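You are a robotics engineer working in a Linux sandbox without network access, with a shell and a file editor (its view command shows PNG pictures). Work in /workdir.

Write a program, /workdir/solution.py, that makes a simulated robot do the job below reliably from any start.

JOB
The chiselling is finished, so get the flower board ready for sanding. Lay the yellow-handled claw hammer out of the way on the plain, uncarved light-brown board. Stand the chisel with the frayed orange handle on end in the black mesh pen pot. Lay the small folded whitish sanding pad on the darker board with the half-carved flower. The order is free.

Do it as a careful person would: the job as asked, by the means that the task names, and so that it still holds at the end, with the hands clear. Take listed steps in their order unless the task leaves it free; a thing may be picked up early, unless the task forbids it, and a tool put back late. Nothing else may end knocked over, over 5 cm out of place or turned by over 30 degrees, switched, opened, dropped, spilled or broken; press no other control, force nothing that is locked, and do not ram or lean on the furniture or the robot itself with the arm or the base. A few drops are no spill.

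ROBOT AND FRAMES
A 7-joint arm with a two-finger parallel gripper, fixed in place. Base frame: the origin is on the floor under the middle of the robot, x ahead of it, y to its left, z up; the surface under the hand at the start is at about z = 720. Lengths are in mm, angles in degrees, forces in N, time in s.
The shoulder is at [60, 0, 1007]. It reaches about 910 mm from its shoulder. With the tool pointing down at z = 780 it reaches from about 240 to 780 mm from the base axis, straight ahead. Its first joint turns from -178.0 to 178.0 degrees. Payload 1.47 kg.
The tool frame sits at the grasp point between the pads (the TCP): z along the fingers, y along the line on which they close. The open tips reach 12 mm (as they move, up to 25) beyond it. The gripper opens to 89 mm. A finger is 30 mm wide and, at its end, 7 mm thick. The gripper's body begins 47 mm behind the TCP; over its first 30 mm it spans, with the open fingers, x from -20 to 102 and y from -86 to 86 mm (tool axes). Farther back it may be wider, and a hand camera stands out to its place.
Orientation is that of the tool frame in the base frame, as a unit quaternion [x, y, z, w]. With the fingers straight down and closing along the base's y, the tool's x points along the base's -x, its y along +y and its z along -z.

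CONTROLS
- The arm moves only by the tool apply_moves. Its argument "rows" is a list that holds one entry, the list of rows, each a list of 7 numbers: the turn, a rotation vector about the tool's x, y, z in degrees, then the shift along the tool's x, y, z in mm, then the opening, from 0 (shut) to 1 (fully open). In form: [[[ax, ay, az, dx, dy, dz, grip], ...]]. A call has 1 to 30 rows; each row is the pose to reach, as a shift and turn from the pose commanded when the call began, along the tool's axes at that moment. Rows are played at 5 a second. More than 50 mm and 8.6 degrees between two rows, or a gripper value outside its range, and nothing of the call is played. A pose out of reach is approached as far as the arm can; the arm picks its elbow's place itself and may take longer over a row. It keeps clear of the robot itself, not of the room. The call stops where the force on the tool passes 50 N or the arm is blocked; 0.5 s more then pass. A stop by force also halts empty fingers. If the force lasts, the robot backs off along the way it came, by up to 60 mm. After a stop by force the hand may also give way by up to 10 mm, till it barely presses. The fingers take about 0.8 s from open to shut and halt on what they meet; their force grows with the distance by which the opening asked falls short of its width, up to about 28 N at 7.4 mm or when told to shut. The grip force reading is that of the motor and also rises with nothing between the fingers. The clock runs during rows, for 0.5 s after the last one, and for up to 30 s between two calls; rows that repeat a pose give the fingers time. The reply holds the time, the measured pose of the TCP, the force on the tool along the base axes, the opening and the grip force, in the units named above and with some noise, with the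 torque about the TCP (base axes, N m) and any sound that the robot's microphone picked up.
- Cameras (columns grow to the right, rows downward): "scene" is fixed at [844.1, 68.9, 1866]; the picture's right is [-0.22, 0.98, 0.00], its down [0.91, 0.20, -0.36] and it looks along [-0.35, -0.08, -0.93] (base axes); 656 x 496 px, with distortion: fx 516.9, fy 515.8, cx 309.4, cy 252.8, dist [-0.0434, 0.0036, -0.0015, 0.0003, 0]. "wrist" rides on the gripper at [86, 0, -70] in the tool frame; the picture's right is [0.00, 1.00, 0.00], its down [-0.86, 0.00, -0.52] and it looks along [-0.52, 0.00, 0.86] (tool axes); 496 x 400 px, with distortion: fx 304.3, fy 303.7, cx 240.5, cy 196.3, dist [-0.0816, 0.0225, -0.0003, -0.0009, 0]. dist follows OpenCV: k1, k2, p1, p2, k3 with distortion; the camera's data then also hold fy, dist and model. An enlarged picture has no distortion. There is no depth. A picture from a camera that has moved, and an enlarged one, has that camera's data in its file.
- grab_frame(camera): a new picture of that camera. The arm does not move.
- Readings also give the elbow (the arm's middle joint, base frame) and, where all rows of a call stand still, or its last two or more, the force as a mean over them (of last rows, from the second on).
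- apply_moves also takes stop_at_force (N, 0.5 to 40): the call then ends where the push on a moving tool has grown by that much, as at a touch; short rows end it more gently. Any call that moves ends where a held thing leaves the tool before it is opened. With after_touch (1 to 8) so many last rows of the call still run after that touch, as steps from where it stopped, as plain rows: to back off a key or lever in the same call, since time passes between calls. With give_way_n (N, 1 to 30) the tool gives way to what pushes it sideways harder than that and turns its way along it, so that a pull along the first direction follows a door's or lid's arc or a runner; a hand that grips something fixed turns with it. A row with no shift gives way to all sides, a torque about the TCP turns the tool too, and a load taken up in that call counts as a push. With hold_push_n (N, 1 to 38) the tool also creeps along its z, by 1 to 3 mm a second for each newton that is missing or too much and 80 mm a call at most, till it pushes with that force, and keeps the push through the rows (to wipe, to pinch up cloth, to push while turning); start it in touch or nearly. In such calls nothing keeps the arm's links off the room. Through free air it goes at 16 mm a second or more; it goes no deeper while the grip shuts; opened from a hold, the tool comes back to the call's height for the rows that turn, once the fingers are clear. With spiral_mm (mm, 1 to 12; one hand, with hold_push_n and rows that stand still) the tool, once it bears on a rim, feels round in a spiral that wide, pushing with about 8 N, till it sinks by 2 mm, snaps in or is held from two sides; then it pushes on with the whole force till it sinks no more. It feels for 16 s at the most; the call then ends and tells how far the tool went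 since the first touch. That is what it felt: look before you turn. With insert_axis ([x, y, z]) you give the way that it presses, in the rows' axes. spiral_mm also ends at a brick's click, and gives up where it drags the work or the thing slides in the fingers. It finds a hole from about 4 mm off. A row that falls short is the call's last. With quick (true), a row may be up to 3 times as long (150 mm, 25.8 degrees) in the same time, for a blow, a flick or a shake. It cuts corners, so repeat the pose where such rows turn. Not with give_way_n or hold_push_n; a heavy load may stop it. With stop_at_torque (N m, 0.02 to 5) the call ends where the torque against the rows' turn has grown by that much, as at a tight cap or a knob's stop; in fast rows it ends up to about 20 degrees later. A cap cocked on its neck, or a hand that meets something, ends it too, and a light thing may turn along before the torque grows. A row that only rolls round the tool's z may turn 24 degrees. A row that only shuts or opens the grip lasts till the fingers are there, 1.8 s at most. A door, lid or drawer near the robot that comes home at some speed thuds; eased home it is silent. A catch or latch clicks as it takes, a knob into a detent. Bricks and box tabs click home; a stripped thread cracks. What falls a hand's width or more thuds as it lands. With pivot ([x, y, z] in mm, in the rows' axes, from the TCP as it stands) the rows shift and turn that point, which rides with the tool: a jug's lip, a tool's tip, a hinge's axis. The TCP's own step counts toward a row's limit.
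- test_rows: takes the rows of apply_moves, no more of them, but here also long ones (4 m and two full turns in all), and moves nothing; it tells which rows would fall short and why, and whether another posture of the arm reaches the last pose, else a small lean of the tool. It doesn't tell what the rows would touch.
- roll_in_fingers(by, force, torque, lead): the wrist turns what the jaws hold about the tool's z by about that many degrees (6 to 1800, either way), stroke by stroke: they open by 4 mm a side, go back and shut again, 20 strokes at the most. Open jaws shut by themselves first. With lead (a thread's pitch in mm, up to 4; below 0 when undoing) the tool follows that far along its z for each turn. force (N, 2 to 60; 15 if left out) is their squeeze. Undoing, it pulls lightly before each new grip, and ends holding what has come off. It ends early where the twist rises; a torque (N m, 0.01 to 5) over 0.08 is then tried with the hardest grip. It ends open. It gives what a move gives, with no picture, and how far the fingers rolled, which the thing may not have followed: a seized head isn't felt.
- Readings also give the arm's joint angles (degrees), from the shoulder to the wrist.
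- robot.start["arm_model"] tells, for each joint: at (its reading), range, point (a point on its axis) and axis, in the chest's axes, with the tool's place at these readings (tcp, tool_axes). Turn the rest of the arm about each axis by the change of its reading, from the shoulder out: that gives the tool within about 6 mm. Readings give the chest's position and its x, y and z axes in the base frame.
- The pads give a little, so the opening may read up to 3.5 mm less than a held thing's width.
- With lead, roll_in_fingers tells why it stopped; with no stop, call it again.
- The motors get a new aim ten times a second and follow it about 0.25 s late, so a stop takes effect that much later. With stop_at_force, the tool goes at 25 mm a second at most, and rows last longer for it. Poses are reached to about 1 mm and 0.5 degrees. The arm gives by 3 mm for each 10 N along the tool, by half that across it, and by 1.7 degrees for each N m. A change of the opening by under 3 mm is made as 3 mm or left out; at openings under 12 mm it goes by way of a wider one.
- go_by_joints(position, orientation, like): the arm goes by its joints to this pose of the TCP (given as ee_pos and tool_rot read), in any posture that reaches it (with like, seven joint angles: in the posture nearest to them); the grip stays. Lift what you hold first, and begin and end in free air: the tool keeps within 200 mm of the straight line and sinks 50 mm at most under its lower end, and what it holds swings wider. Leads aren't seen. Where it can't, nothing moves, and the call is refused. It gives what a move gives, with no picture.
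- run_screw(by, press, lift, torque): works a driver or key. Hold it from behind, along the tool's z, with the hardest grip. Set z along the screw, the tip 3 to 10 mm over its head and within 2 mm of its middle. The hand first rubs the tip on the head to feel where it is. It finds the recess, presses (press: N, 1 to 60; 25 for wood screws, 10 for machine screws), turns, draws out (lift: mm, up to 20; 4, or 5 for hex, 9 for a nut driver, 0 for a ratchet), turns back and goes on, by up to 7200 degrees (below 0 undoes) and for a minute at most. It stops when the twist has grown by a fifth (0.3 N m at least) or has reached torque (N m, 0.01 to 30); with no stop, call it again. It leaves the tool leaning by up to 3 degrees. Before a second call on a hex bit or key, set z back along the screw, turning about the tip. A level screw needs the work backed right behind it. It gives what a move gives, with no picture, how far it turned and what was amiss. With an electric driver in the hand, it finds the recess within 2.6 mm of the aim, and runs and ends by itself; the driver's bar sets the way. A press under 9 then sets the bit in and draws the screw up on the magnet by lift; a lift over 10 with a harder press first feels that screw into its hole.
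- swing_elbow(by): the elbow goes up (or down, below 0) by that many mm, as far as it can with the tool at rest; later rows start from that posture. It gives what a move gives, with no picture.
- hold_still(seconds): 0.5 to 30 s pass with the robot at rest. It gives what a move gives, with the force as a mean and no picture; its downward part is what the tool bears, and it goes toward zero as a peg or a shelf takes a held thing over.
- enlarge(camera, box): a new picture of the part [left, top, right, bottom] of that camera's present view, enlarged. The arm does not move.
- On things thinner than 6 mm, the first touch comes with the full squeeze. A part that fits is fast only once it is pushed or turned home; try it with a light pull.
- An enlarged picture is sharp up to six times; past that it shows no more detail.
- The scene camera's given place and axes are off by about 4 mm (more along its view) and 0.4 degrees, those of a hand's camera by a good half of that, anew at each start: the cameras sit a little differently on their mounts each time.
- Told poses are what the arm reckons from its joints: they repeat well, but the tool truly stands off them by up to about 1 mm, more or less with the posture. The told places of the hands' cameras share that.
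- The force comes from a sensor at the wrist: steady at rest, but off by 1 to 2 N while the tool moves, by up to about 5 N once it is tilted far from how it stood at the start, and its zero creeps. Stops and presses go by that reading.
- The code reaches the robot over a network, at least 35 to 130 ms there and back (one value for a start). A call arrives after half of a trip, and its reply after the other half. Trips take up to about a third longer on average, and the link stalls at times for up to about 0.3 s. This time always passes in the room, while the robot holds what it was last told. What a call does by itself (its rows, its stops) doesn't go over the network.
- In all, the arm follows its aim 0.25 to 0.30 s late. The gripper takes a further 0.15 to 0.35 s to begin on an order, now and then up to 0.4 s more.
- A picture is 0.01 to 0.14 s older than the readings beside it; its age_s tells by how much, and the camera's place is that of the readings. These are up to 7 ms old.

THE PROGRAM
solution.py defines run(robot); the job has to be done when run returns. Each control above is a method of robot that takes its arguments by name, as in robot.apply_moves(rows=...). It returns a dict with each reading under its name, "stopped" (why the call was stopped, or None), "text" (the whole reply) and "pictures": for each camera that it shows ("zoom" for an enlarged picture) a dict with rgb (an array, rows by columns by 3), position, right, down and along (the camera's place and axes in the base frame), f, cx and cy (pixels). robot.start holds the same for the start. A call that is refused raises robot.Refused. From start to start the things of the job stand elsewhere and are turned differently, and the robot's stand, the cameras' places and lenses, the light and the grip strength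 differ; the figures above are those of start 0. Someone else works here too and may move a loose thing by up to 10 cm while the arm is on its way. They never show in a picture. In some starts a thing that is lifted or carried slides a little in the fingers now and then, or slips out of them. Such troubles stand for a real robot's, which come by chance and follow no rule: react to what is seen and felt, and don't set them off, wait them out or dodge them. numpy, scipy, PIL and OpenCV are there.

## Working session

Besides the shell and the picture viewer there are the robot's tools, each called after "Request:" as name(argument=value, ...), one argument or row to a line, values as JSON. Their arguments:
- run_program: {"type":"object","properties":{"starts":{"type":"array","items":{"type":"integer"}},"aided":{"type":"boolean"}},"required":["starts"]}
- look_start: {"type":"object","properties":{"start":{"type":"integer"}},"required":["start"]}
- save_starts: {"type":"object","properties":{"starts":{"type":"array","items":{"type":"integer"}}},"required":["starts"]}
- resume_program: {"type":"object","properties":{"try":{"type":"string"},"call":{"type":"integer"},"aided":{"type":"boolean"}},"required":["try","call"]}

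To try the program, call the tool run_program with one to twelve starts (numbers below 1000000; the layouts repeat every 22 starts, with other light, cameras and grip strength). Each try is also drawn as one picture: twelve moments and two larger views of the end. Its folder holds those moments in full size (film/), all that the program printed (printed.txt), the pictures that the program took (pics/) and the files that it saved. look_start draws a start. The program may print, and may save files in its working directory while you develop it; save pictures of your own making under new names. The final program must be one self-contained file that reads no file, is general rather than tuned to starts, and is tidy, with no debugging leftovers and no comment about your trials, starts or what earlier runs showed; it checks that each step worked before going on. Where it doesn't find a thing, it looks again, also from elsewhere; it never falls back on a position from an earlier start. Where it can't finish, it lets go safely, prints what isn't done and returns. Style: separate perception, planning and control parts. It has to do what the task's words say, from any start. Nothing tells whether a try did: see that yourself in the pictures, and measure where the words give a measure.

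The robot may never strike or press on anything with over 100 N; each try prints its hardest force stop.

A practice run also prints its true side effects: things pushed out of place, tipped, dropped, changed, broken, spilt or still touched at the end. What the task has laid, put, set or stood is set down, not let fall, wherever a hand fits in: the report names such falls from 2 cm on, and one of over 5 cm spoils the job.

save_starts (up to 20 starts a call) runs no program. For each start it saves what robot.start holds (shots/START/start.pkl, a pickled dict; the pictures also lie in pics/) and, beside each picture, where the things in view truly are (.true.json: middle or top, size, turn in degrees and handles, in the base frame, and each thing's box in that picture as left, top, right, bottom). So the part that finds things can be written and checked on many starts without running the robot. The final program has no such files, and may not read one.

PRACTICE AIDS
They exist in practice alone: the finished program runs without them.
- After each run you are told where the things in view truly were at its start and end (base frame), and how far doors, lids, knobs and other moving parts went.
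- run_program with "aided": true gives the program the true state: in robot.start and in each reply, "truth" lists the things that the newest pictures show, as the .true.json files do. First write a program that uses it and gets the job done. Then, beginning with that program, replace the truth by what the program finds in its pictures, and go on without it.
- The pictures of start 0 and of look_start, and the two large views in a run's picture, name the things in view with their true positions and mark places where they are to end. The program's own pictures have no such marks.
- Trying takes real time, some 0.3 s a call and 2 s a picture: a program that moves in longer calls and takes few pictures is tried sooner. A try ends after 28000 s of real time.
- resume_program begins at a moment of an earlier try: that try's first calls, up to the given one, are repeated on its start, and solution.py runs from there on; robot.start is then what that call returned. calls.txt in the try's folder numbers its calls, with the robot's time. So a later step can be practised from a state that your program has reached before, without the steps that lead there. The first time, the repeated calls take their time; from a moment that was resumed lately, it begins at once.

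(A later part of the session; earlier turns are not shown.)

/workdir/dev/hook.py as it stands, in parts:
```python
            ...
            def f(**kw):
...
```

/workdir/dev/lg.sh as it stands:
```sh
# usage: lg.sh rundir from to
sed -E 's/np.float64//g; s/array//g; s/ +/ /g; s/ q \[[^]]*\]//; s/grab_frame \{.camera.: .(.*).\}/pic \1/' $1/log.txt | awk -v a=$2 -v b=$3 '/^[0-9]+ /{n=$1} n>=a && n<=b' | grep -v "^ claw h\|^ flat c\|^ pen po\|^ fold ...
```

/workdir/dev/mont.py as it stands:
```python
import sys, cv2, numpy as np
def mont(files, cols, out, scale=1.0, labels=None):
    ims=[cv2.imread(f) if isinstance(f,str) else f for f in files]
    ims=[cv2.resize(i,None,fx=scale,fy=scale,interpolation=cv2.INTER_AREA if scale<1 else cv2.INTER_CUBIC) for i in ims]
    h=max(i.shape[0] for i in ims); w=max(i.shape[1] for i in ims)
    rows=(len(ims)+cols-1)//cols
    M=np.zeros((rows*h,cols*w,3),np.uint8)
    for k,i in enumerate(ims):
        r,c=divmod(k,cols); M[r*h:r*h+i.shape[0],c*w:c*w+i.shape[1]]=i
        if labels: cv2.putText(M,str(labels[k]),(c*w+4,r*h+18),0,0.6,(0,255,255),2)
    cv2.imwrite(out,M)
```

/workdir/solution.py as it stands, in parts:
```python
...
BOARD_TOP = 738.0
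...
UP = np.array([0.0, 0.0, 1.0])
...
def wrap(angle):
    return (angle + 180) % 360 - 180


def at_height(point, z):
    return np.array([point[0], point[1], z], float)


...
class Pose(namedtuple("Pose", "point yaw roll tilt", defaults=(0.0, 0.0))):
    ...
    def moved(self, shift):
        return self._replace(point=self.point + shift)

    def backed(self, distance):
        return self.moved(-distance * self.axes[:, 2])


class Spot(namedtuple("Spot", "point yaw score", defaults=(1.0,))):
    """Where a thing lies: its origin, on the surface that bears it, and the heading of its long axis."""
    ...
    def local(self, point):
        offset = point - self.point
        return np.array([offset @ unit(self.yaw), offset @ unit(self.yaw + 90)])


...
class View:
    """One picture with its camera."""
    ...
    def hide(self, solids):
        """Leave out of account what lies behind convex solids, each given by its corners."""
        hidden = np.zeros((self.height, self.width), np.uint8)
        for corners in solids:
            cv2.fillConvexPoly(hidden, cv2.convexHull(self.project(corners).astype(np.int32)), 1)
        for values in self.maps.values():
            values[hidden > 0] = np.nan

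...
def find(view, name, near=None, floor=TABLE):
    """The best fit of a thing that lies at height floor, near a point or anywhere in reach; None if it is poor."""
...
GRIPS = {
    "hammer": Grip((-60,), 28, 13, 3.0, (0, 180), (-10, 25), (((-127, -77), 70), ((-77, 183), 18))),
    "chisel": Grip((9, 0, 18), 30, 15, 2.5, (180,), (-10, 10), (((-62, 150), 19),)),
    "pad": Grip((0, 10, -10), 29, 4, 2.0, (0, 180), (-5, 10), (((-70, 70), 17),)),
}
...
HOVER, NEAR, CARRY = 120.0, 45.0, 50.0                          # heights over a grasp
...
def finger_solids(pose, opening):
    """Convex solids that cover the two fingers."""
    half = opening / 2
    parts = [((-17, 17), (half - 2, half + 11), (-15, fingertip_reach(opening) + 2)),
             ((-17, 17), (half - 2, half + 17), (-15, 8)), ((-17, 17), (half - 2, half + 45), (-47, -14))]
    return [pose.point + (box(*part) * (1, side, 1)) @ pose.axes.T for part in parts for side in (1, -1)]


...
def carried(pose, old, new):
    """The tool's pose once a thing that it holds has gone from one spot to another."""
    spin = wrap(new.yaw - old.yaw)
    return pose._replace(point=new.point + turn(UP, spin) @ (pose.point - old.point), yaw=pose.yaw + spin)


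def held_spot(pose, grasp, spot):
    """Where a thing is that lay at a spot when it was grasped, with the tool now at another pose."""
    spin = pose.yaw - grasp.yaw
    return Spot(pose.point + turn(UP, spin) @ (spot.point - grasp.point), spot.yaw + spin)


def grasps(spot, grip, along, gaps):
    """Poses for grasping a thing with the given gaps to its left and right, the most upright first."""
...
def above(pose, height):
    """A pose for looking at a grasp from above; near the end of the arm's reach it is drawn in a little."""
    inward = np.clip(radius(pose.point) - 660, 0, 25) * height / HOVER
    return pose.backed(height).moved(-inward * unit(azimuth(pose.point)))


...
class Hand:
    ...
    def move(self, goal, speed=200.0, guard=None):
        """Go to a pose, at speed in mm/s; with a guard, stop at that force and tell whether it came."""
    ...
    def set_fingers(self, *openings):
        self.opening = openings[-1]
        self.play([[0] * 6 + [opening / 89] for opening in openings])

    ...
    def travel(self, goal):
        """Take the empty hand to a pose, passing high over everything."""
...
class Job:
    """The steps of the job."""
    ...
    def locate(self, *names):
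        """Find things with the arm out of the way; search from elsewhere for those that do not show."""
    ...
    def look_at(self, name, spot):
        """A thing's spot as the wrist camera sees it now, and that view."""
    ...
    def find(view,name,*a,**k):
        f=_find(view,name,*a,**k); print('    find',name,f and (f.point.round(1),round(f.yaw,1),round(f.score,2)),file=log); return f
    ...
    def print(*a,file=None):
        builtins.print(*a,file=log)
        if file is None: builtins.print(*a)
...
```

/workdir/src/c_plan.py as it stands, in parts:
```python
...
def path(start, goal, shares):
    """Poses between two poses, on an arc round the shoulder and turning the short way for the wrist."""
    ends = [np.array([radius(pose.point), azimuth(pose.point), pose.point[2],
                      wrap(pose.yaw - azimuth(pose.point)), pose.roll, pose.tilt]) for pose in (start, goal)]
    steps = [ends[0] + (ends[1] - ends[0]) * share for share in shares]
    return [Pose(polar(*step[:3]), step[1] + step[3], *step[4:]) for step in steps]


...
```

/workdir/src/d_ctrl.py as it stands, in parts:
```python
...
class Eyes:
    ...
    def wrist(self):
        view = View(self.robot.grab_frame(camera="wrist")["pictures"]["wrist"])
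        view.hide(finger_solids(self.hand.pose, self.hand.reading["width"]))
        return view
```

View /workdir/dev/a.png

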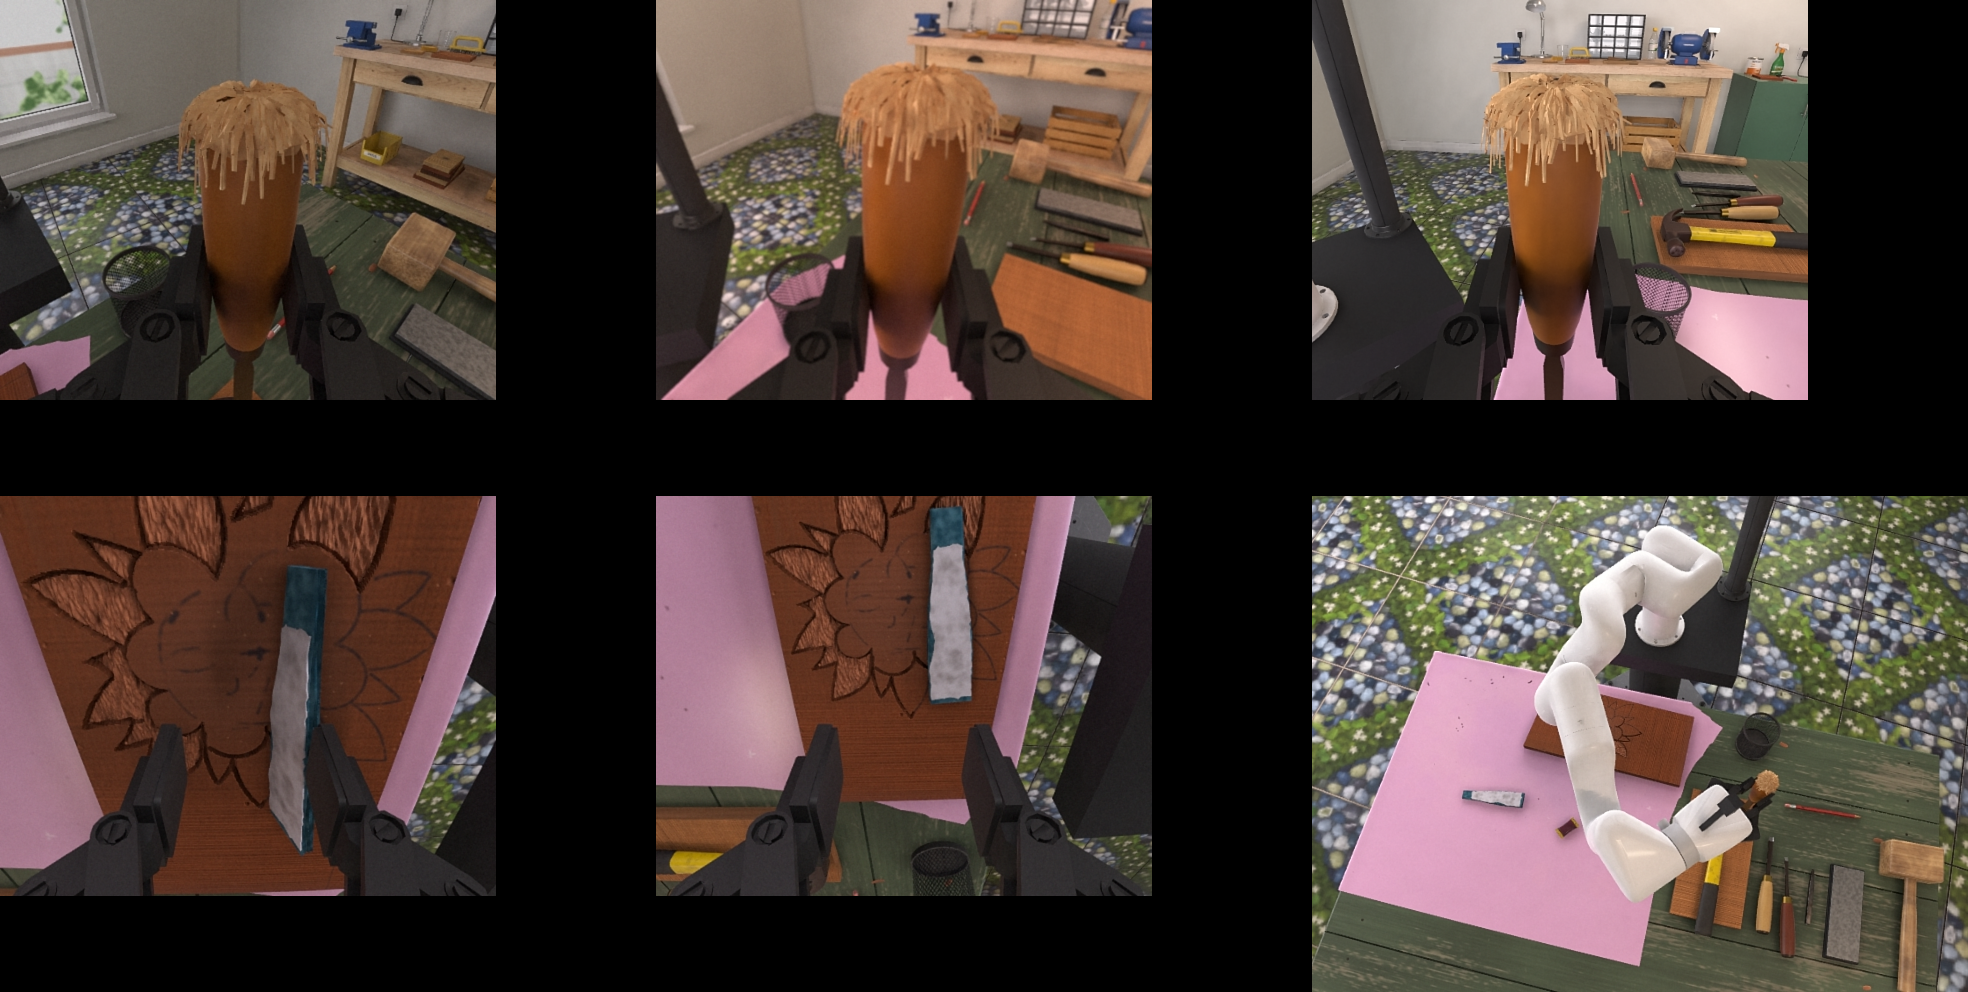

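```bash
cd /workdir && bash dev/lg.sh runs/012_start0 150 200; grep -A1 "grab_frame" runs/012_start0/log.txt | tail -30 | cut -c1-260; cat shots/0/pics/000_scene.true.json 2>/dev/null | head -c 2500; ls shots/0 shots/0/pics
```

```text
150 go_by t 259.2 [162.9, -386.4, 1060.1] o -75 -0 -0 F [-0.4, 0.0, -0.8] T [0.0, -0.06, 0.0] w 50.8 0.0 
151 pic scene
not done: the chisel is not in the pen pot
--
121 grab_frame {'camera': 'wrist'}
       claw h [628.0, 239.0, 751.0] 90.0 1; pen po [327.0, 280.0, 769.0] 133.0 0; folded [588.0, -269.0, 724.0] None None;
--
123 grab_frame {'camera': 'wrist'}
       claw h [628.0, 239.0, 751.0] 90.0 1; pen po [327.0, 280.0, 769.0] 133.0 0; folded [588.0, -269.0, 724.0] None None;
--
129 grab_frame {'camera': 'scene'}
       claw h [628.0, 239.0, 751.0] 90.0 1; pen po [327.0, 280.0, 769.0] 133.0 0; folded [588.0, -269.0, 724.0] None None;
--
132 grab_frame {'camera': 'wrist'}
       claw h [628.0, 239.0, 751.0] 90.0 1; pen po [327.0, 280.0, 769.0] 133.0 0; folded [588.0, -269.0, 724.0] None None;
--
134 grab_frame {'camera': 'wrist'}
       claw h [628.0, 239.0, 751.0] 90.0 1; pen po [327.0, 280.0, 769.0] 133.0 0; folded [588.0, -269.0, 724.0] None None;
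--
139 grab_frame {'camera': 'scene'}
       claw h [628.0, 239.0, 751.0] 90.0 1; pen po [327.0, 280.0, 769.0] 133.0 0; folded [585.0, -269.0, 770.0] None None;
--
141 grab_frame {'camera': 'scene'}
       claw h [628.0, 239.0, 751.0] 90.0 1; pen po [327.0, 280.0, 769.0] 133.0 0; folded [373.0, -41.0, 771.0] None None;
--
146 grab_frame {'camera': 'wrist'}
       claw h [628.0, 239.0, 751.0] 90.0 1; pen po [327.0, 280.0, 769.0] 133.0 0; folded [349.0, -40.0, 753.0] None None;
--
148 grab_frame {'camera': 'wrist'}
       claw h [628.0, 239.0, 751.0] 90.0 1; pen po [327.0, 280.0, 769.0] 133.0 0; folded [334.0, -60.0, 742.0] None None;
--
151 grab_frame {'camera': 'scene'}
       claw h [628.0, 239.0, 751.0] 90.0 1; pen po [327.0, 280.0, 769.0] 133.0 0; folded [334.0, -60.0, 742.0] None None;
{"time_s": 0.0, "things": [{"name": "claw hammer", "centre": [697.0, -9.0, 734.0], "size": [128.0, 307.0, 29.0], "yaw": 102.0, "tilt": 1, "foot_top_z": [718.0, 749.0], "box": [258, 304, 316, 449]}, {"name": "practice blank", "centre": [611.0, 235.0, 729.0], "size": [280.0, 150.0, 18.0], "yaw": -180.0, "tilt": 0, "foot_top_z": [720.0, 738.0], "box": [357, 292, 446, 433]}, {"name": "flat chisel with the frayed handle", "centre": [576.0, -375.0, 734.0], "size": [211.0, 38.0, 38.0], "yaw": 100.0, "tilt": 8, "foot_top_z": [707.0, 761.0], "box": [95, 274, 190, 292]}, {"name": "pen pot", "centre": [327.0, 280.0, 769.0], "size": [80.0, 80.0, 98.0], "yaw": 133.0, "tilt": 0, "foot_top_z": [720.0, 818.0], "box": [423, 216, 469, 265]}, {"name": "folded sanding pad", "centre": [588.0, -269.0, 724.0], "corners": [[565.0, -215.0, 721.0], [590.0, -351.0, 723.0], [607.0, -349.0, 723.0], [598.0, -211.0, 721.0]], "top_z": 729.0, "box": [150, 294, 213, 312]}, {"name": "half-carved flower board", "centre":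 [375.0, -57.0, 729.0], "size": [378.0, 183.0, 18.0], "yaw": -91.0, "tilt": 0, "foot_top_z": [720.0, 738.0], "box": [211, 186, 382, 291]}, {"name": "pink table cover", "centre": [492.0, -275.0, 699.0], "corners": [[298.0, 205.0, 720.0], [231.0, -606.0, 593.0], [868.0, -553.0, 595.0], [868.0, 120.0, 720.0]], "top_z": 721.0, "own_corners": [[868.0, -553.0, 595.0], [868.0, 120.0, 720.0], [247.0, 108.0, 595.0], [215.0, -582.0, 559.0]], "lies_open": 0.76, "box": [26, 155, 410, 470]}]}shots/0:
pics
start.pkl

shots/0/pics:
000_scene.json
000_scene.png
000_scene.true.json
000_wrist.json
000_wrist.png
000_wrist.true.json
```

```bash
cd /workdir && bash dev/lg.sh runs/012_start0 130 149; echo; bash dev/lg.sh runs/012_start1 0 500 | tail -28; echo;  bash dev/lg.sh runs/012_start2 0 500 | tail -28
```

```text
130 go_by t 225.6 [519.5, -244.2, 1060.4] o -82 -0 0 F [-0.7, -0.4, -0.6] T [0.07, -0.11, -0.01] w 63.6 0.1 
131 apply 8 t 227.8 [589.5, -283.2, 867.7] o -83 0 -0 F [-0.4, -0.1, -0.6] T [0.02, -0.07, -0.01] w 46.4 0.1 
132 pic wrist
 find pad (([ 586.8, -285.4, 721. ]), (97.0), (0.96))
133 apply 3 t 229.3 [586.1, -285.9, 793.1] o -83 -0 0 F [-0.7, -0.1, -0.4] T [0.03, -0.1, 0.0] w 46.4 0.0 
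134 pic wrist
 find pad (([ 587.4, -285.8, 721. ]), (96.8), (0.98))
135 apply 2 t 230.6 [587.5, -286.1, 782.8] o -83 -0 0 F [-0.5, -0.2, -0.3] T [0.04, -0.08, 0.0] w 46.4 0.1 
136 apply 12 5 t 233.6 [587.1, -285.4, 747.6] o -83 -0 -0 F [-0.2, -0.6, -0.4] T [0.09, -0.04, -0.01] w 46.4 0.1 
137 apply 3 t 235.2 [587.7, -285.5, 748.6] o -83 -0 -0 F [0.3, -0.1, 1.9] T [0.08, -0.02, -0.01] w 27.3 4.9 
138 apply 8 t 238.2 [587.3, -285.1, 797.1] o -83 -0 -0 F [-0.3, -0.2, -0.8] T [0.04, -0.05, -0.01] w 26.9 5.1 
139 pic scene
 find flower board (([371.4, -57.4, 721. ]), (87.0), (1.0))
 find pot (([323.1, 279. , 721. ]), (0.0), (0.9))
140 apply 20 t 243.1 [372.9, -56.6, 798.4] o -93 -0 -0 F [-0.5, -0.3, -0.9] T [0.05, -0.07, 0.0] w 26.9 4.7 
141 pic scene
142 apply 2 t 244.2 [371.4, -57.0, 787.8] o -93 0 -0 F [-0.1, -0.5, -0.8] T [0.06, -0.01, 0.0] w 26.9 4.8 
143 apply 19 4 t 248.7 [372.0, -57.8, 767.1] o -93 -0 -0 F [-0.5, -0.7, 2.2] T [0.12, -0.06, 0.0] w 26.9 5.2 
144 apply 2 t 250.3 [371.5, -57.6, 765.6] o -93 -0 -0 F [-0.3, -0.1, -0.5] T [0.02, -0.06, 0.0] w 50.8 0.0 
145 apply 7 t 252.3 [371.6, -57.5, 790.5] o -93 -0 -0 F [-0.2, -0.6, -1.0] T [0.09, -0.05, -0.01] w 50.8 0.2 
146 pic wrist
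147 apply 8 t 254.6 [371.3, -58.4, 885.5] o -93 -0 -0 F [-0.5, -0.4, -0.6] T [0.06, -0.09, -0.01] w 50.8 0.0 
148 pic wrist
 find pad (([332.6, -75.6, 738. ]), (93.6), (1.0))
149 apply 7 t 256.9 [371.9, -58.4, 1060.2] o -93 -0 -0 F [-0.3, -0.3, -0.3] T [0.05, -0.04, -0.01] w 50.8 0.0 

251 go_by t 443.9 [519.9, 242.5, 1060.4] o -38 -0 0 F [-0.2, -0.2, 0.0] T [0.04, -0.02, 0.02] w 50.4 0.1 
252 apply 9 t 446.3 [610.2, 287.9, 867.4] o -38 -0 0 F [-0.2, -0.2, 0.0] T [0.03, -0.03, 0.01] w 47.2 0.0 
253 pic wrist
 find pad (([614.4, 284. , 721. ]), (142.5), (0.91))
254 apply 3 t 447.7 [614.9, 283.5, 793.2] o -38 -0 0 F [-0.2, 0.1, 0.3] T [0.0, -0.01, 0.01] w 47.2 0.1 
255 pic wrist
 find pad (([614.6, 284.2, 721. ]), (142.2), (0.91))
256 apply 2 t 448.9 [614.3, 285.2, 782.9] o -38 -0 0 F [-0.2, 0.1, 0.0] T [0.0, -0.01, 0.0] w 47.2 0.0 
257 apply 12 5 t 451.9 [614.5, 283.6, 747.7] o -38 -0 0 F [-0.1, 0.0, -0.1] T [0.0, 0.0, 0.01] w 47.2 0.0 
258 apply 3 t 453.6 [615.1, 283.8, 748.7] o -38 0 0 F [0.3, 0.7, 2.4] T [0.05, 0.04, 0.0] w 27.4 5.5 
259 apply 8 t 455.8 [614.7, 283.4, 797.4] o -38 0 0 F [-0.4, 0.1, -0.4] T [-0.02, -0.05, 0.01] w 27.4 4.5 
260 pic scene
 find flower board (([450.6, 164.9, 721. ]), (144.5), (0.86))
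 find pot (([180.8, 356.8, 721. ]), (0.0), (0.92))
261 apply 13 t 459.2 [450.7, 165.3, 799.6] o -36 -0 0 F [-0.3, 0.0, -0.5] T [0.01, -0.02, 0.0] w 27.4 4.6 
262 pic scene
263 apply 2 t 460.2 [450.7, 163.8, 787.7] o -36 0 -0 F [0.1, 0.3, -0.2] T [-0.04, 0.01, 0.01] w 27.4 4.8 
264 apply 19 4 t 465.0 [452.0, 164.6, 766.8] o -35 -0 0 F [-0.5, -0.3, 1.2] T [0.02, 0.02, 0.01] w 27.4 5.0 stopped in row 19: the force on the tool changed by as much as
265 apply 2 t 466.7 [451.5, 165.0, 766.2] o -35 0 0 F [-0.1, 0.0, -0.1] T [-0.01, 0.0, 0.0] w 51.1 0.0 
266 apply 7 t 468.7 [451.0, 164.9, 791.3] o -35 0 0 F [-0.2, 0.0, -0.5] T [0.02, -0.02, 0.0] w 51.1 0.1 
267 pic wrist
268 apply 8 t 470.9 [451.0, 164.4, 885.6] o -35 0 0 F [-0.1, 0.2, 0.0] T [-0.02, -0.01, 0.0] w 51.1 0.0 
269 pic wrist
 find pad (([455.3, 171.1, 738. ]), (148.5), (0.91))
270 apply 7 t 473.1 [450.7, 164.0, 1060.7] o -35 0 0 F [0.0, -0.1, -0.1] T [0.03, 0.03, 0.01] w 51.1 0.0 
271 go_by t 476.6 [164.3, -386.8, 1059.5] o -75 0 -0 F [-0.2, 0.0, 0.1] T [0.0, -0.02, 0.01] w 51.1 0.1 
272 pic scene
not done: the hammer is not on the plain board; the chisel is not in the pen pot

190 go_by t 314.2 [534.0, 213.8, 1060.5] o -39 -0 0 F [0.1, 0.2, 0.3] T [-0.03, 0.0, 0.0] w 50.5 0.0 
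191 apply 10 t 316.9 [664.9, 274.7, 866.6] o -39 -0 -0 F [-0.2, 0.3, -0.3] T [-0.06, -0.05, 0.01] w 47.2 0.1 
192 pic wrist
 find pad (([689.2, 287.4, 721. ]), (141.4), (0.94))
193 apply 3 t 318.6 [681.0, 284.1, 793.4] o -39 0 0 F [0.0, -0.2, -0.3] T [0.03, -0.02, 0.0] w 47.2 0.0 
194 pic wrist
 find pad (([688.5, 287.6, 721. ]), (141.2), (0.96))
195 apply 2 t 320.3 [688.0, 287.1, 782.8] o -39 0 0 F [0.0, -0.1, -0.4] T [0.01, -0.02, -0.01] w 47.2 0.1 
196 apply 12 5 t 324.1 [687.9, 288.7, 748.0] o -39 0 0 F [-0.1, -0.1, 0.0] T [0.01, -0.04, -0.01] w 47.2 0.0 
197 apply 3 t 326.1 [688.4, 289.1, 749.0] o -39 -0 0 F [0.0, 0.3, 2.0] T [0.03, -0.03, -0.01] w 27.3 6.2 
198 apply 8 t 328.4 [688.6, 288.5, 798.3] o -39 -0 -0 F [-0.2, -0.2, -0.1] T [0.04, -0.05, -0.01] w 27.3 4.2 
199 pic scene
 find flower board None
 find pot (([350.2, 391.1, 721. ]), (0.0), (0.94))
200 apply 15 t 332.4 [517.4, 121.7, 798.4] o -49 -0 0 F [-0.1, 0.0, -0.4] T [-0.01, -0.04, -0.01] w 27.3 4.4 
201 pic scene
202 apply 2 t 333.8 [518.7, 122.2, 787.5] o -50 -0 0 F [0.0, 0.2, -0.5] T [-0.04, -0.02, 0.0] w 27.3 4.0 
203 apply 18 4 t 338.0 [518.5, 122.0, 766.8] o -49 -0 0 F [0.1, -0.2, 0.6] T [0.02, -0.02, 0.0] w 27.5 4.1 
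204 apply 2 t 339.7 [518.6, 121.7, 765.6] o -49 -0 0 F [0.1, 0.5, 0.4] T [-0.08, -0.01, 0.0] w 50.5 0.0 
205 apply 7 t 341.8 [518.5, 122.3, 791.5] o -49 -0 0 F [0.1, 0.2, -0.4] T [-0.04, -0.02, -0.01] w 50.5 0.0 
206 pic wrist
207 apply 8 t 344.3 [517.9, 122.8, 886.3] o -49 -0 0 F [-0.1, 0.3, -0.4] T [-0.05, -0.03, -0.01] w 50.5 0.0 
208 pic wrist
 find pad (([531. , 130.5, 738. ]), (135.0), (0.96))
209 apply 7 t 346.7 [518.6, 123.3, 1059.4] o -49 -0 0 F [-0.1, 0.4, -0.3] T [-0.06, -0.03, 0.0] w 50.5 0.1 
210 go_by t 349.7 [163.2, -385.9, 1059.5] o -75 0 -0 F [-0.4, 0.5, 0.2] T [-0.06, -0.08, -0.01] w 50.5 0.0 
211 pic scene
not done: the chisel is not in the pen pot
```

```bash
cd /workdir && for r in 012_start1 012_start2; do ls runs/$r/pics | grep wrist.png | tail -4; done; python3 -c "
import sys,glob; sys.path.insert(0,'dev')
from mont import mont
fs=[]
for r in ['012_start0','012_start1','012_start2']:
    fs+=sorted(glob.glob('runs/%s/pics/*wrist.png'%r))[-3:-1]
mont([fs[0],fs[2],fs[4],fs[1],fs[3],fs[5]],3,'dev/a.png',1.3)
"
```

```text
288_wrist.png
290_wrist.png
302_wrist.png
304_wrist.png
219_wrist.png
221_wrist.png
234_wrist.png
236_wrist.png
```

View /workdir/dev/a.png

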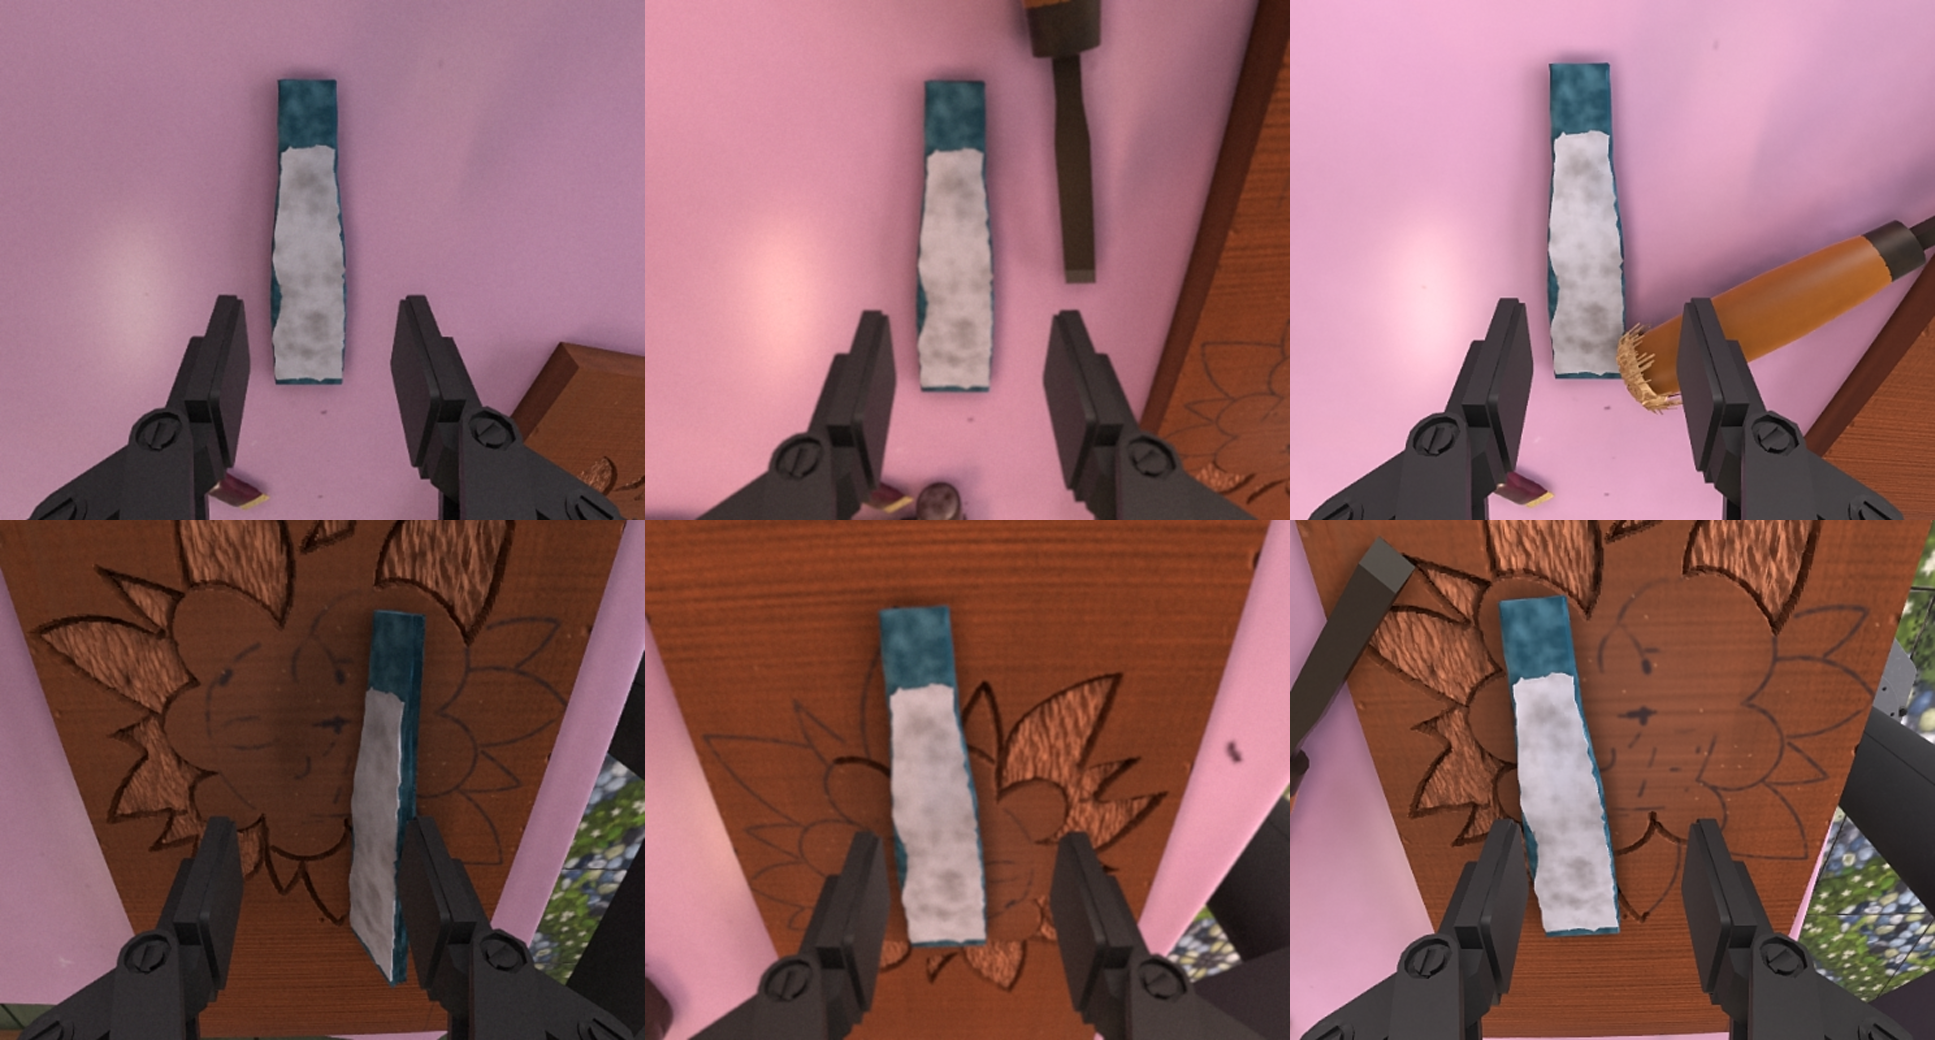

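```bash
cd /workdir && cat > dev/exp_pad.py <<'EOF'

def run(robot):
    job = Job(robot); hand = job.hand
    job.locate("pad", "flower board", "pot")
    board = job.spots["flower board"]
    spot = job.spots["pad"]
    first = True
    trials = [(29,2,0),(29,2,0),(28,2,0),(28,2,0),(30,2,5),(30,2,15),(29,2,15),(29,1,10),(28,1,0),(28,3.5,0),(29,3.5,10),(26,1,0),(26,2,0),(26,3.5,0)]
    for ask, clear, along in trials:
        grip = GRIPS["pad"]._replace(clearance=clear)
        g = grasps(spot, grip, along, (8, 8))[0]
        hand.opening = 46
        if first:
            hand.travel(above(g, HOVER)); spot, _ = job.look_at("pad", spot)
            g = grasps(spot, grip, along, (8, 8))[0]
        hand.move(above(g, NEAR)); spot, _ = job.look_at("pad", spot)
        g = grasps(spot, grip, along, (8, 8))[0]
        hand.move(g.backed(30), 60); hand.move(g, 15, guard=5)
        hand.set_fingers(36, ask, ask)
        r = hand.reading; msg = f"ask {ask} clear {clear} along {along}: w {r['width']} f {r['grip_force']} Fz {r['ft_force'][2]}"
        hand.move(g.moved((50 if first else 18) * UP), 40)
        r = robot.grab_frame(camera="wrist")
        t = [t for t in r["truth"] if t["name"].startswith("folded")][0]
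        msg += f" | up w {r['width']} f {r['grip_force']} z {t['centre'][2] - spot.point[2]} {[c[2] for c in t['corners']]}"
        goal = carried(g, spot, Spot(at_height(board.point, BOARD_TOP), min((board.yaw, board.yaw + 180), key=lambda y: abs(wrap(y - spot.yaw)))))
        hand.move(goal.moved(18 * UP) if not first else goal.moved(33 * UP), 100)
        hand.move(goal.moved(0.5 * UP), 10)
        exp = held_spot(goal, g, spot)
        hand.set_fingers(37, 51)
        hand.move(goal.backed(14), 30)
        r = robot.grab_frame(camera="wrist")
        t = [t for t in r["truth"] if t["name"].startswith("folded")][0]
        v = View(r["pictures"]["wrist"]); v.hide(finger_solids(hand.pose, 51))
        s = find(v, "pad", exp.point, BOARD_TOP)
        msg += f" | down z {t['centre'][2]} top {t['top_z']} off {s and exp.local(s.point).round(1)} dyaw {s and round(wrap(s.yaw - exp.yaw), 1)} sc {s and round(s.score, 2)}"
        print(msg)
        hand.move(above(goal, 100), 100)
        spot, _ = job.look_at("pad", exp)
        first = False
EOF
cat src/*.py dev/exp_pad.py > solution.py
```

```text
(no output)
```

Request:
run_program(
  starts=[0],
  aided=true,
)

```text
start 0: the program crashed; ended at 23 s after 12 calls; force stops 0; side effects: none; picture: runs/013_start0/film.png
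truly, at the start (base frame, mm): claw hammer middle [697.0, -9.0, 734.0], turned 102.0 degrees; practice blank middle [611.0, 235.0, 729.0], turned -180.0 degrees; flat chisel with the frayed handle middle [576.0, -375.0, 734.0], turned 100.0 degrees; pen pot middle [327.0, 280.0, 769.0], turned 133.0 degrees; folded sanding pad middle [588.0, -269.0, 724.0]; half-carved flower board middle [375.0, -57.0, 729.0], turned -91.0 degrees; pink table cover middle [492.0, -275.0, 699.0], its own corners [[868.0, -553.0, 595.0], [868.0, 120.0, 720.0], [247.0, 108.0, 595.0], [215.0, -582.0, 559.0]], 76% lying open
truly, at the end (base frame, mm): claw hammer middle [697.0, -9.0, 734.0], turned 102.0 degrees; practice blank middle [611.0, 235.0, 729.0], turned -180.0 degrees; flat chisel with the frayed handle middle [578.0, -377.0, 734.0], turned 96.0 degrees; pen pot middle [327.0, 280.0, 769.0], turned 133.0 degrees; folded sanding pad middle [588.0, -269.0, 724.0]; half-carved flower board middle [375.0, -57.0, 729.0], turned -91.0 degrees; pink table cover middle [492.0, -275.0, 699.0], its own corners [[868.0, -553.0, 595.0], [868.0, 120.0, 720.0], [247.0, 108.0, 595.0], [213.0, -586.0, 560.0]], 76% lying open; wrapped sweet middle [621.0, -98.0, 726.0], turned 140.0 degrees
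Traceback (most recent call last):
  File "solution.py", line 913, in run
    msg += f" | up w {r['width']} f {r['grip_force']} z {t['centre'][2] - spot.point[2]} {[c[2] for c in t['corners']]}"
                      ~^^^^^^^^^
KeyError: 'width'
```

```bash
cd /workdir && sed -i "s/up w {r\['width'\]} f {r\['grip_force'\]}/up w {hand.reading['width']} f {hand.reading['grip_force']}/" dev/exp_pad.py && cat src/*.py dev/exp_pad.py > solution.py
```

```text
(no output)
```

Request:
run_program(
  starts=[0],
  aided=true,
)

```text
start 0: the program crashed; ended at 38 s after 19 calls; force stops 0; side effects: none; picture: runs/014_start0/film.png
truly, at the start (base frame, mm): claw hammer middle [697.0, -9.0, 734.0], turned 102.0 degrees; practice blank middle [611.0, 235.0, 729.0], turned -180.0 degrees; flat chisel with the frayed handle middle [576.0, -375.0, 734.0], turned 100.0 degrees; pen pot middle [327.0, 280.0, 769.0], turned 133.0 degrees; folded sanding pad middle [588.0, -269.0, 724.0]; half-carved flower board middle [375.0, -57.0, 729.0], turned -91.0 degrees; pink table cover middle [492.0, -275.0, 699.0], its own corners [[868.0, -553.0, 595.0], [868.0, 120.0, 720.0], [247.0, 108.0, 595.0], [215.0, -582.0, 559.0]], 76% lying open
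truly, at the end (base frame, mm): claw hammer middle [697.0, -9.0, 734.0], turned 102.0 degrees; practice blank middle [611.0, 235.0, 729.0], turned -180.0 degrees; flat chisel with the frayed handle middle [576.0, -376.0, 734.0], turned 95.0 degrees; pen pot middle [327.0, 280.0, 769.0], turned 133.0 degrees; folded sanding pad middle [588.0, -269.0, 724.0]; half-carved flower board middle [375.0, -57.0, 729.0], turned -91.0 degrees; wrapped sweet middle [621.0, -98.0, 726.0], turned 140.0 degrees; pink table cover middle [492.0, -275.0, 699.0], its own corners [[868.0, -553.0, 595.0], [868.0, 120.0, 720.0], [247.0, 108.0, 595.0], [213.0, -586.0, 560.0]], 76% lying open; wood chip middle [420.0, 345.0, 721.0], turned -161.0 degrees; wood chip middle [310.0, 355.0, 721.0], turned -105.0 degrees
ask 29 clear 2 along 0: w 29.6 f 1.0 Fz 2.5 | up w 29.2 f 0.0 z 3.0 [721.0, 723.0, 723.0, 721.0] | down z 724.0 top 729.0 off None dyaw None sc None
Traceback (most recent call last):
  File "solution.py", line 927, in run
    spot, _ = job.look_at("pad", exp)
              ~~~~~~~~~~~^^^^^^^^^^^^
  File "solution.py", line 693, in look_at
    raise Trouble(f"the {name} is no longer where it was")
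<run_path>.Trouble: the pad is no longer where it was
```

```bash
cd /workdir && python3 - <<'EOF'
s=open('dev/exp_pad.py').read()
s=s.replace("trials = [(29,2,0),(29,2,0),","trials = [(26,2,0),(29,2,0),")
s=s.replace("        goal = carried(","        if t['centre'][2] - spot.point[2] < 10:\n            print(msg, 'NOT LIFTED'); hand.set_fingers(46); hand.move(above(g, 100), 100); continue\n        goal = carried(")
s=s.replace("(8, 8)","(5, 5)").replace("hand.opening = 46","hand.opening = 40")
open('dev/exp_pad.py','w').write(s)
EOF
cat src/*.py dev/exp_pad.py > solution.py
```

```text
(no output)
```

Request:
run_program(
  starts=[0],
  aided=true,
)

```text
start 0: the program crashed; ended at 114 s after 78 calls; force stops 0; side effects: folded sanding pad was let fall 4 cm into its place; picture: runs/015_start0/film.png
truly, at the start (base frame, mm): claw hammer middle [697.0, -9.0, 734.0], turned 102.0 degrees; practice blank middle [611.0, 235.0, 729.0], turned -180.0 degrees; flat chisel with the frayed handle middle [576.0, -375.0, 734.0], turned 100.0 degrees; pen pot middle [327.0, 280.0, 769.0], turned 133.0 degrees; folded sanding pad middle [588.0, -269.0, 724.0]; half-carved flower board middle [375.0, -57.0, 729.0], turned -91.0 degrees; pink table cover middle [492.0, -275.0, 699.0], its own corners [[868.0, -553.0, 595.0], [868.0, 120.0, 720.0], [247.0, 108.0, 595.0], [215.0, -582.0, 559.0]], 76% lying open
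truly, at the end (base frame, mm): claw hammer middle [697.0, -9.0, 734.0], turned 102.0 degrees; practice blank middle [611.0, 235.0, 729.0], turned -180.0 degrees; flat chisel with the frayed handle middle [581.0, -379.0, 734.0], turned 99.0 degrees; pen pot middle [327.0, 280.0, 769.0], turned 133.0 degrees; folded sanding pad middle [492.0, -132.0, 724.0]; half-carved flower board middle [375.0, -57.0, 729.0], turned -91.0 degrees; wrapped sweet middle [620.0, -98.0, 726.0], turned 140.0 degrees; pink table cover middle [491.0, -275.0, 699.0], its own corners [[868.0, -551.0, 595.0], [868.0, 119.0, 720.0], [247.0, 108.0, 595.0], [212.0, -585.0, 560.0]], 76% lying open
ask 26 clear 2 along 0: w 26.5 f 0.4 Fz 2.4 | up w 26.5 f 0.1 z 3.0 [721.0, 723.0, 723.0, 721.0] NOT LIFTED
ask 29 clear 2 along 0: w 29.2 f 0.2 Fz 1.0 | up w 29.2 f 0.0 z 3.0 [721.0, 723.0, 723.0, 721.0] NOT LIFTED
ask 28 clear 2 along 0: w 28.3 f 0.1 Fz 2.5 | up w 28.3 f 0.1 z 3.0 [721.0, 723.0, 723.0, 721.0] NOT LIFTED
ask 28 clear 2 along 0: w 28.3 f 0.5 Fz 2.0 | up w 28.3 f 0.0 z 3.0 [721.0, 723.0, 723.0, 721.0] NOT LIFTED
ask 30 clear 2 along 5: w 29.6 f 0.3 Fz 1.0 | up w 29.6 f 0.0 z 3.0 [721.0, 723.0, 723.0, 721.0] NOT LIFTED
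Traceback (most recent call last):
  File "solution.py", line 917, in run
    hand.move(goal.moved(18 * UP) if not first else goal.moved(33 * UP), 100)
    ~~~~~~~~~^^^^^^^^^^^^^^^^^^^^^^^^^^^^^^^^^^^^^^^^^^^^^^^^^^^^^^^^^^^^^^^^
  File "solution.py", line 612, in move
    return self.play([[*Rotation.from_matrix(frame @ pose.axes).as_rotvec(degrees=True),
           ~~~~~~~~~^^^^^^^^^^^^^^^^^^^^^^^^^^^^^^^^^^^^^^^^^^^^^^^^^^^^^^^^^^^^^^^^^^^^
  File "solution.py", line 597, in play
    raise Trouble(f"the arm was {stopped}")
<run_path>.Trouble: the arm was stopped in row 15: the held thing left the tool; the commanded pose is now the measured one
```

```bash
cd /workdir && python3 -c "
import sys,glob; sys.path.insert(0,'dev')
from mont import mont
fs=sorted(glob.glob('runs/015_start0/pics/*wrist.png'))[1:]
print(fs)
mont(fs[:12],4,'dev/a.png',1, [f[-13:-10] for f in fs])
"
```

```text
['runs/015_start0/pics/006_wrist.png', 'runs/015_start0/pics/008_wrist.png', 'runs/015_start0/pics/014_wrist.png', 'runs/015_start0/pics/022_wrist.png', 'runs/015_start0/pics/024_wrist.png', 'runs/015_start0/pics/030_wrist.png', 'runs/015_start0/pics/038_wrist.png', 'runs/015_start0/pics/040_wrist.png', 'runs/015_start0/pics/046_wrist.png', 'runs/015_start0/pics/054_wrist.png', 'runs/015_start0/pics/056_wrist.png', 'runs/015_start0/pics/062_wrist.png', 'runs/015_start0/pics/070_wrist.png', 'runs/015_start0/pics/072_wrist.png', 'runs/015_start0/pics/078_wrist.png', 'runs/015_start0/pics/086_wrist.png', 'runs/015_start0/pics/088_wrist.png', 'runs/015_start0/pics/094_wrist.png']
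```

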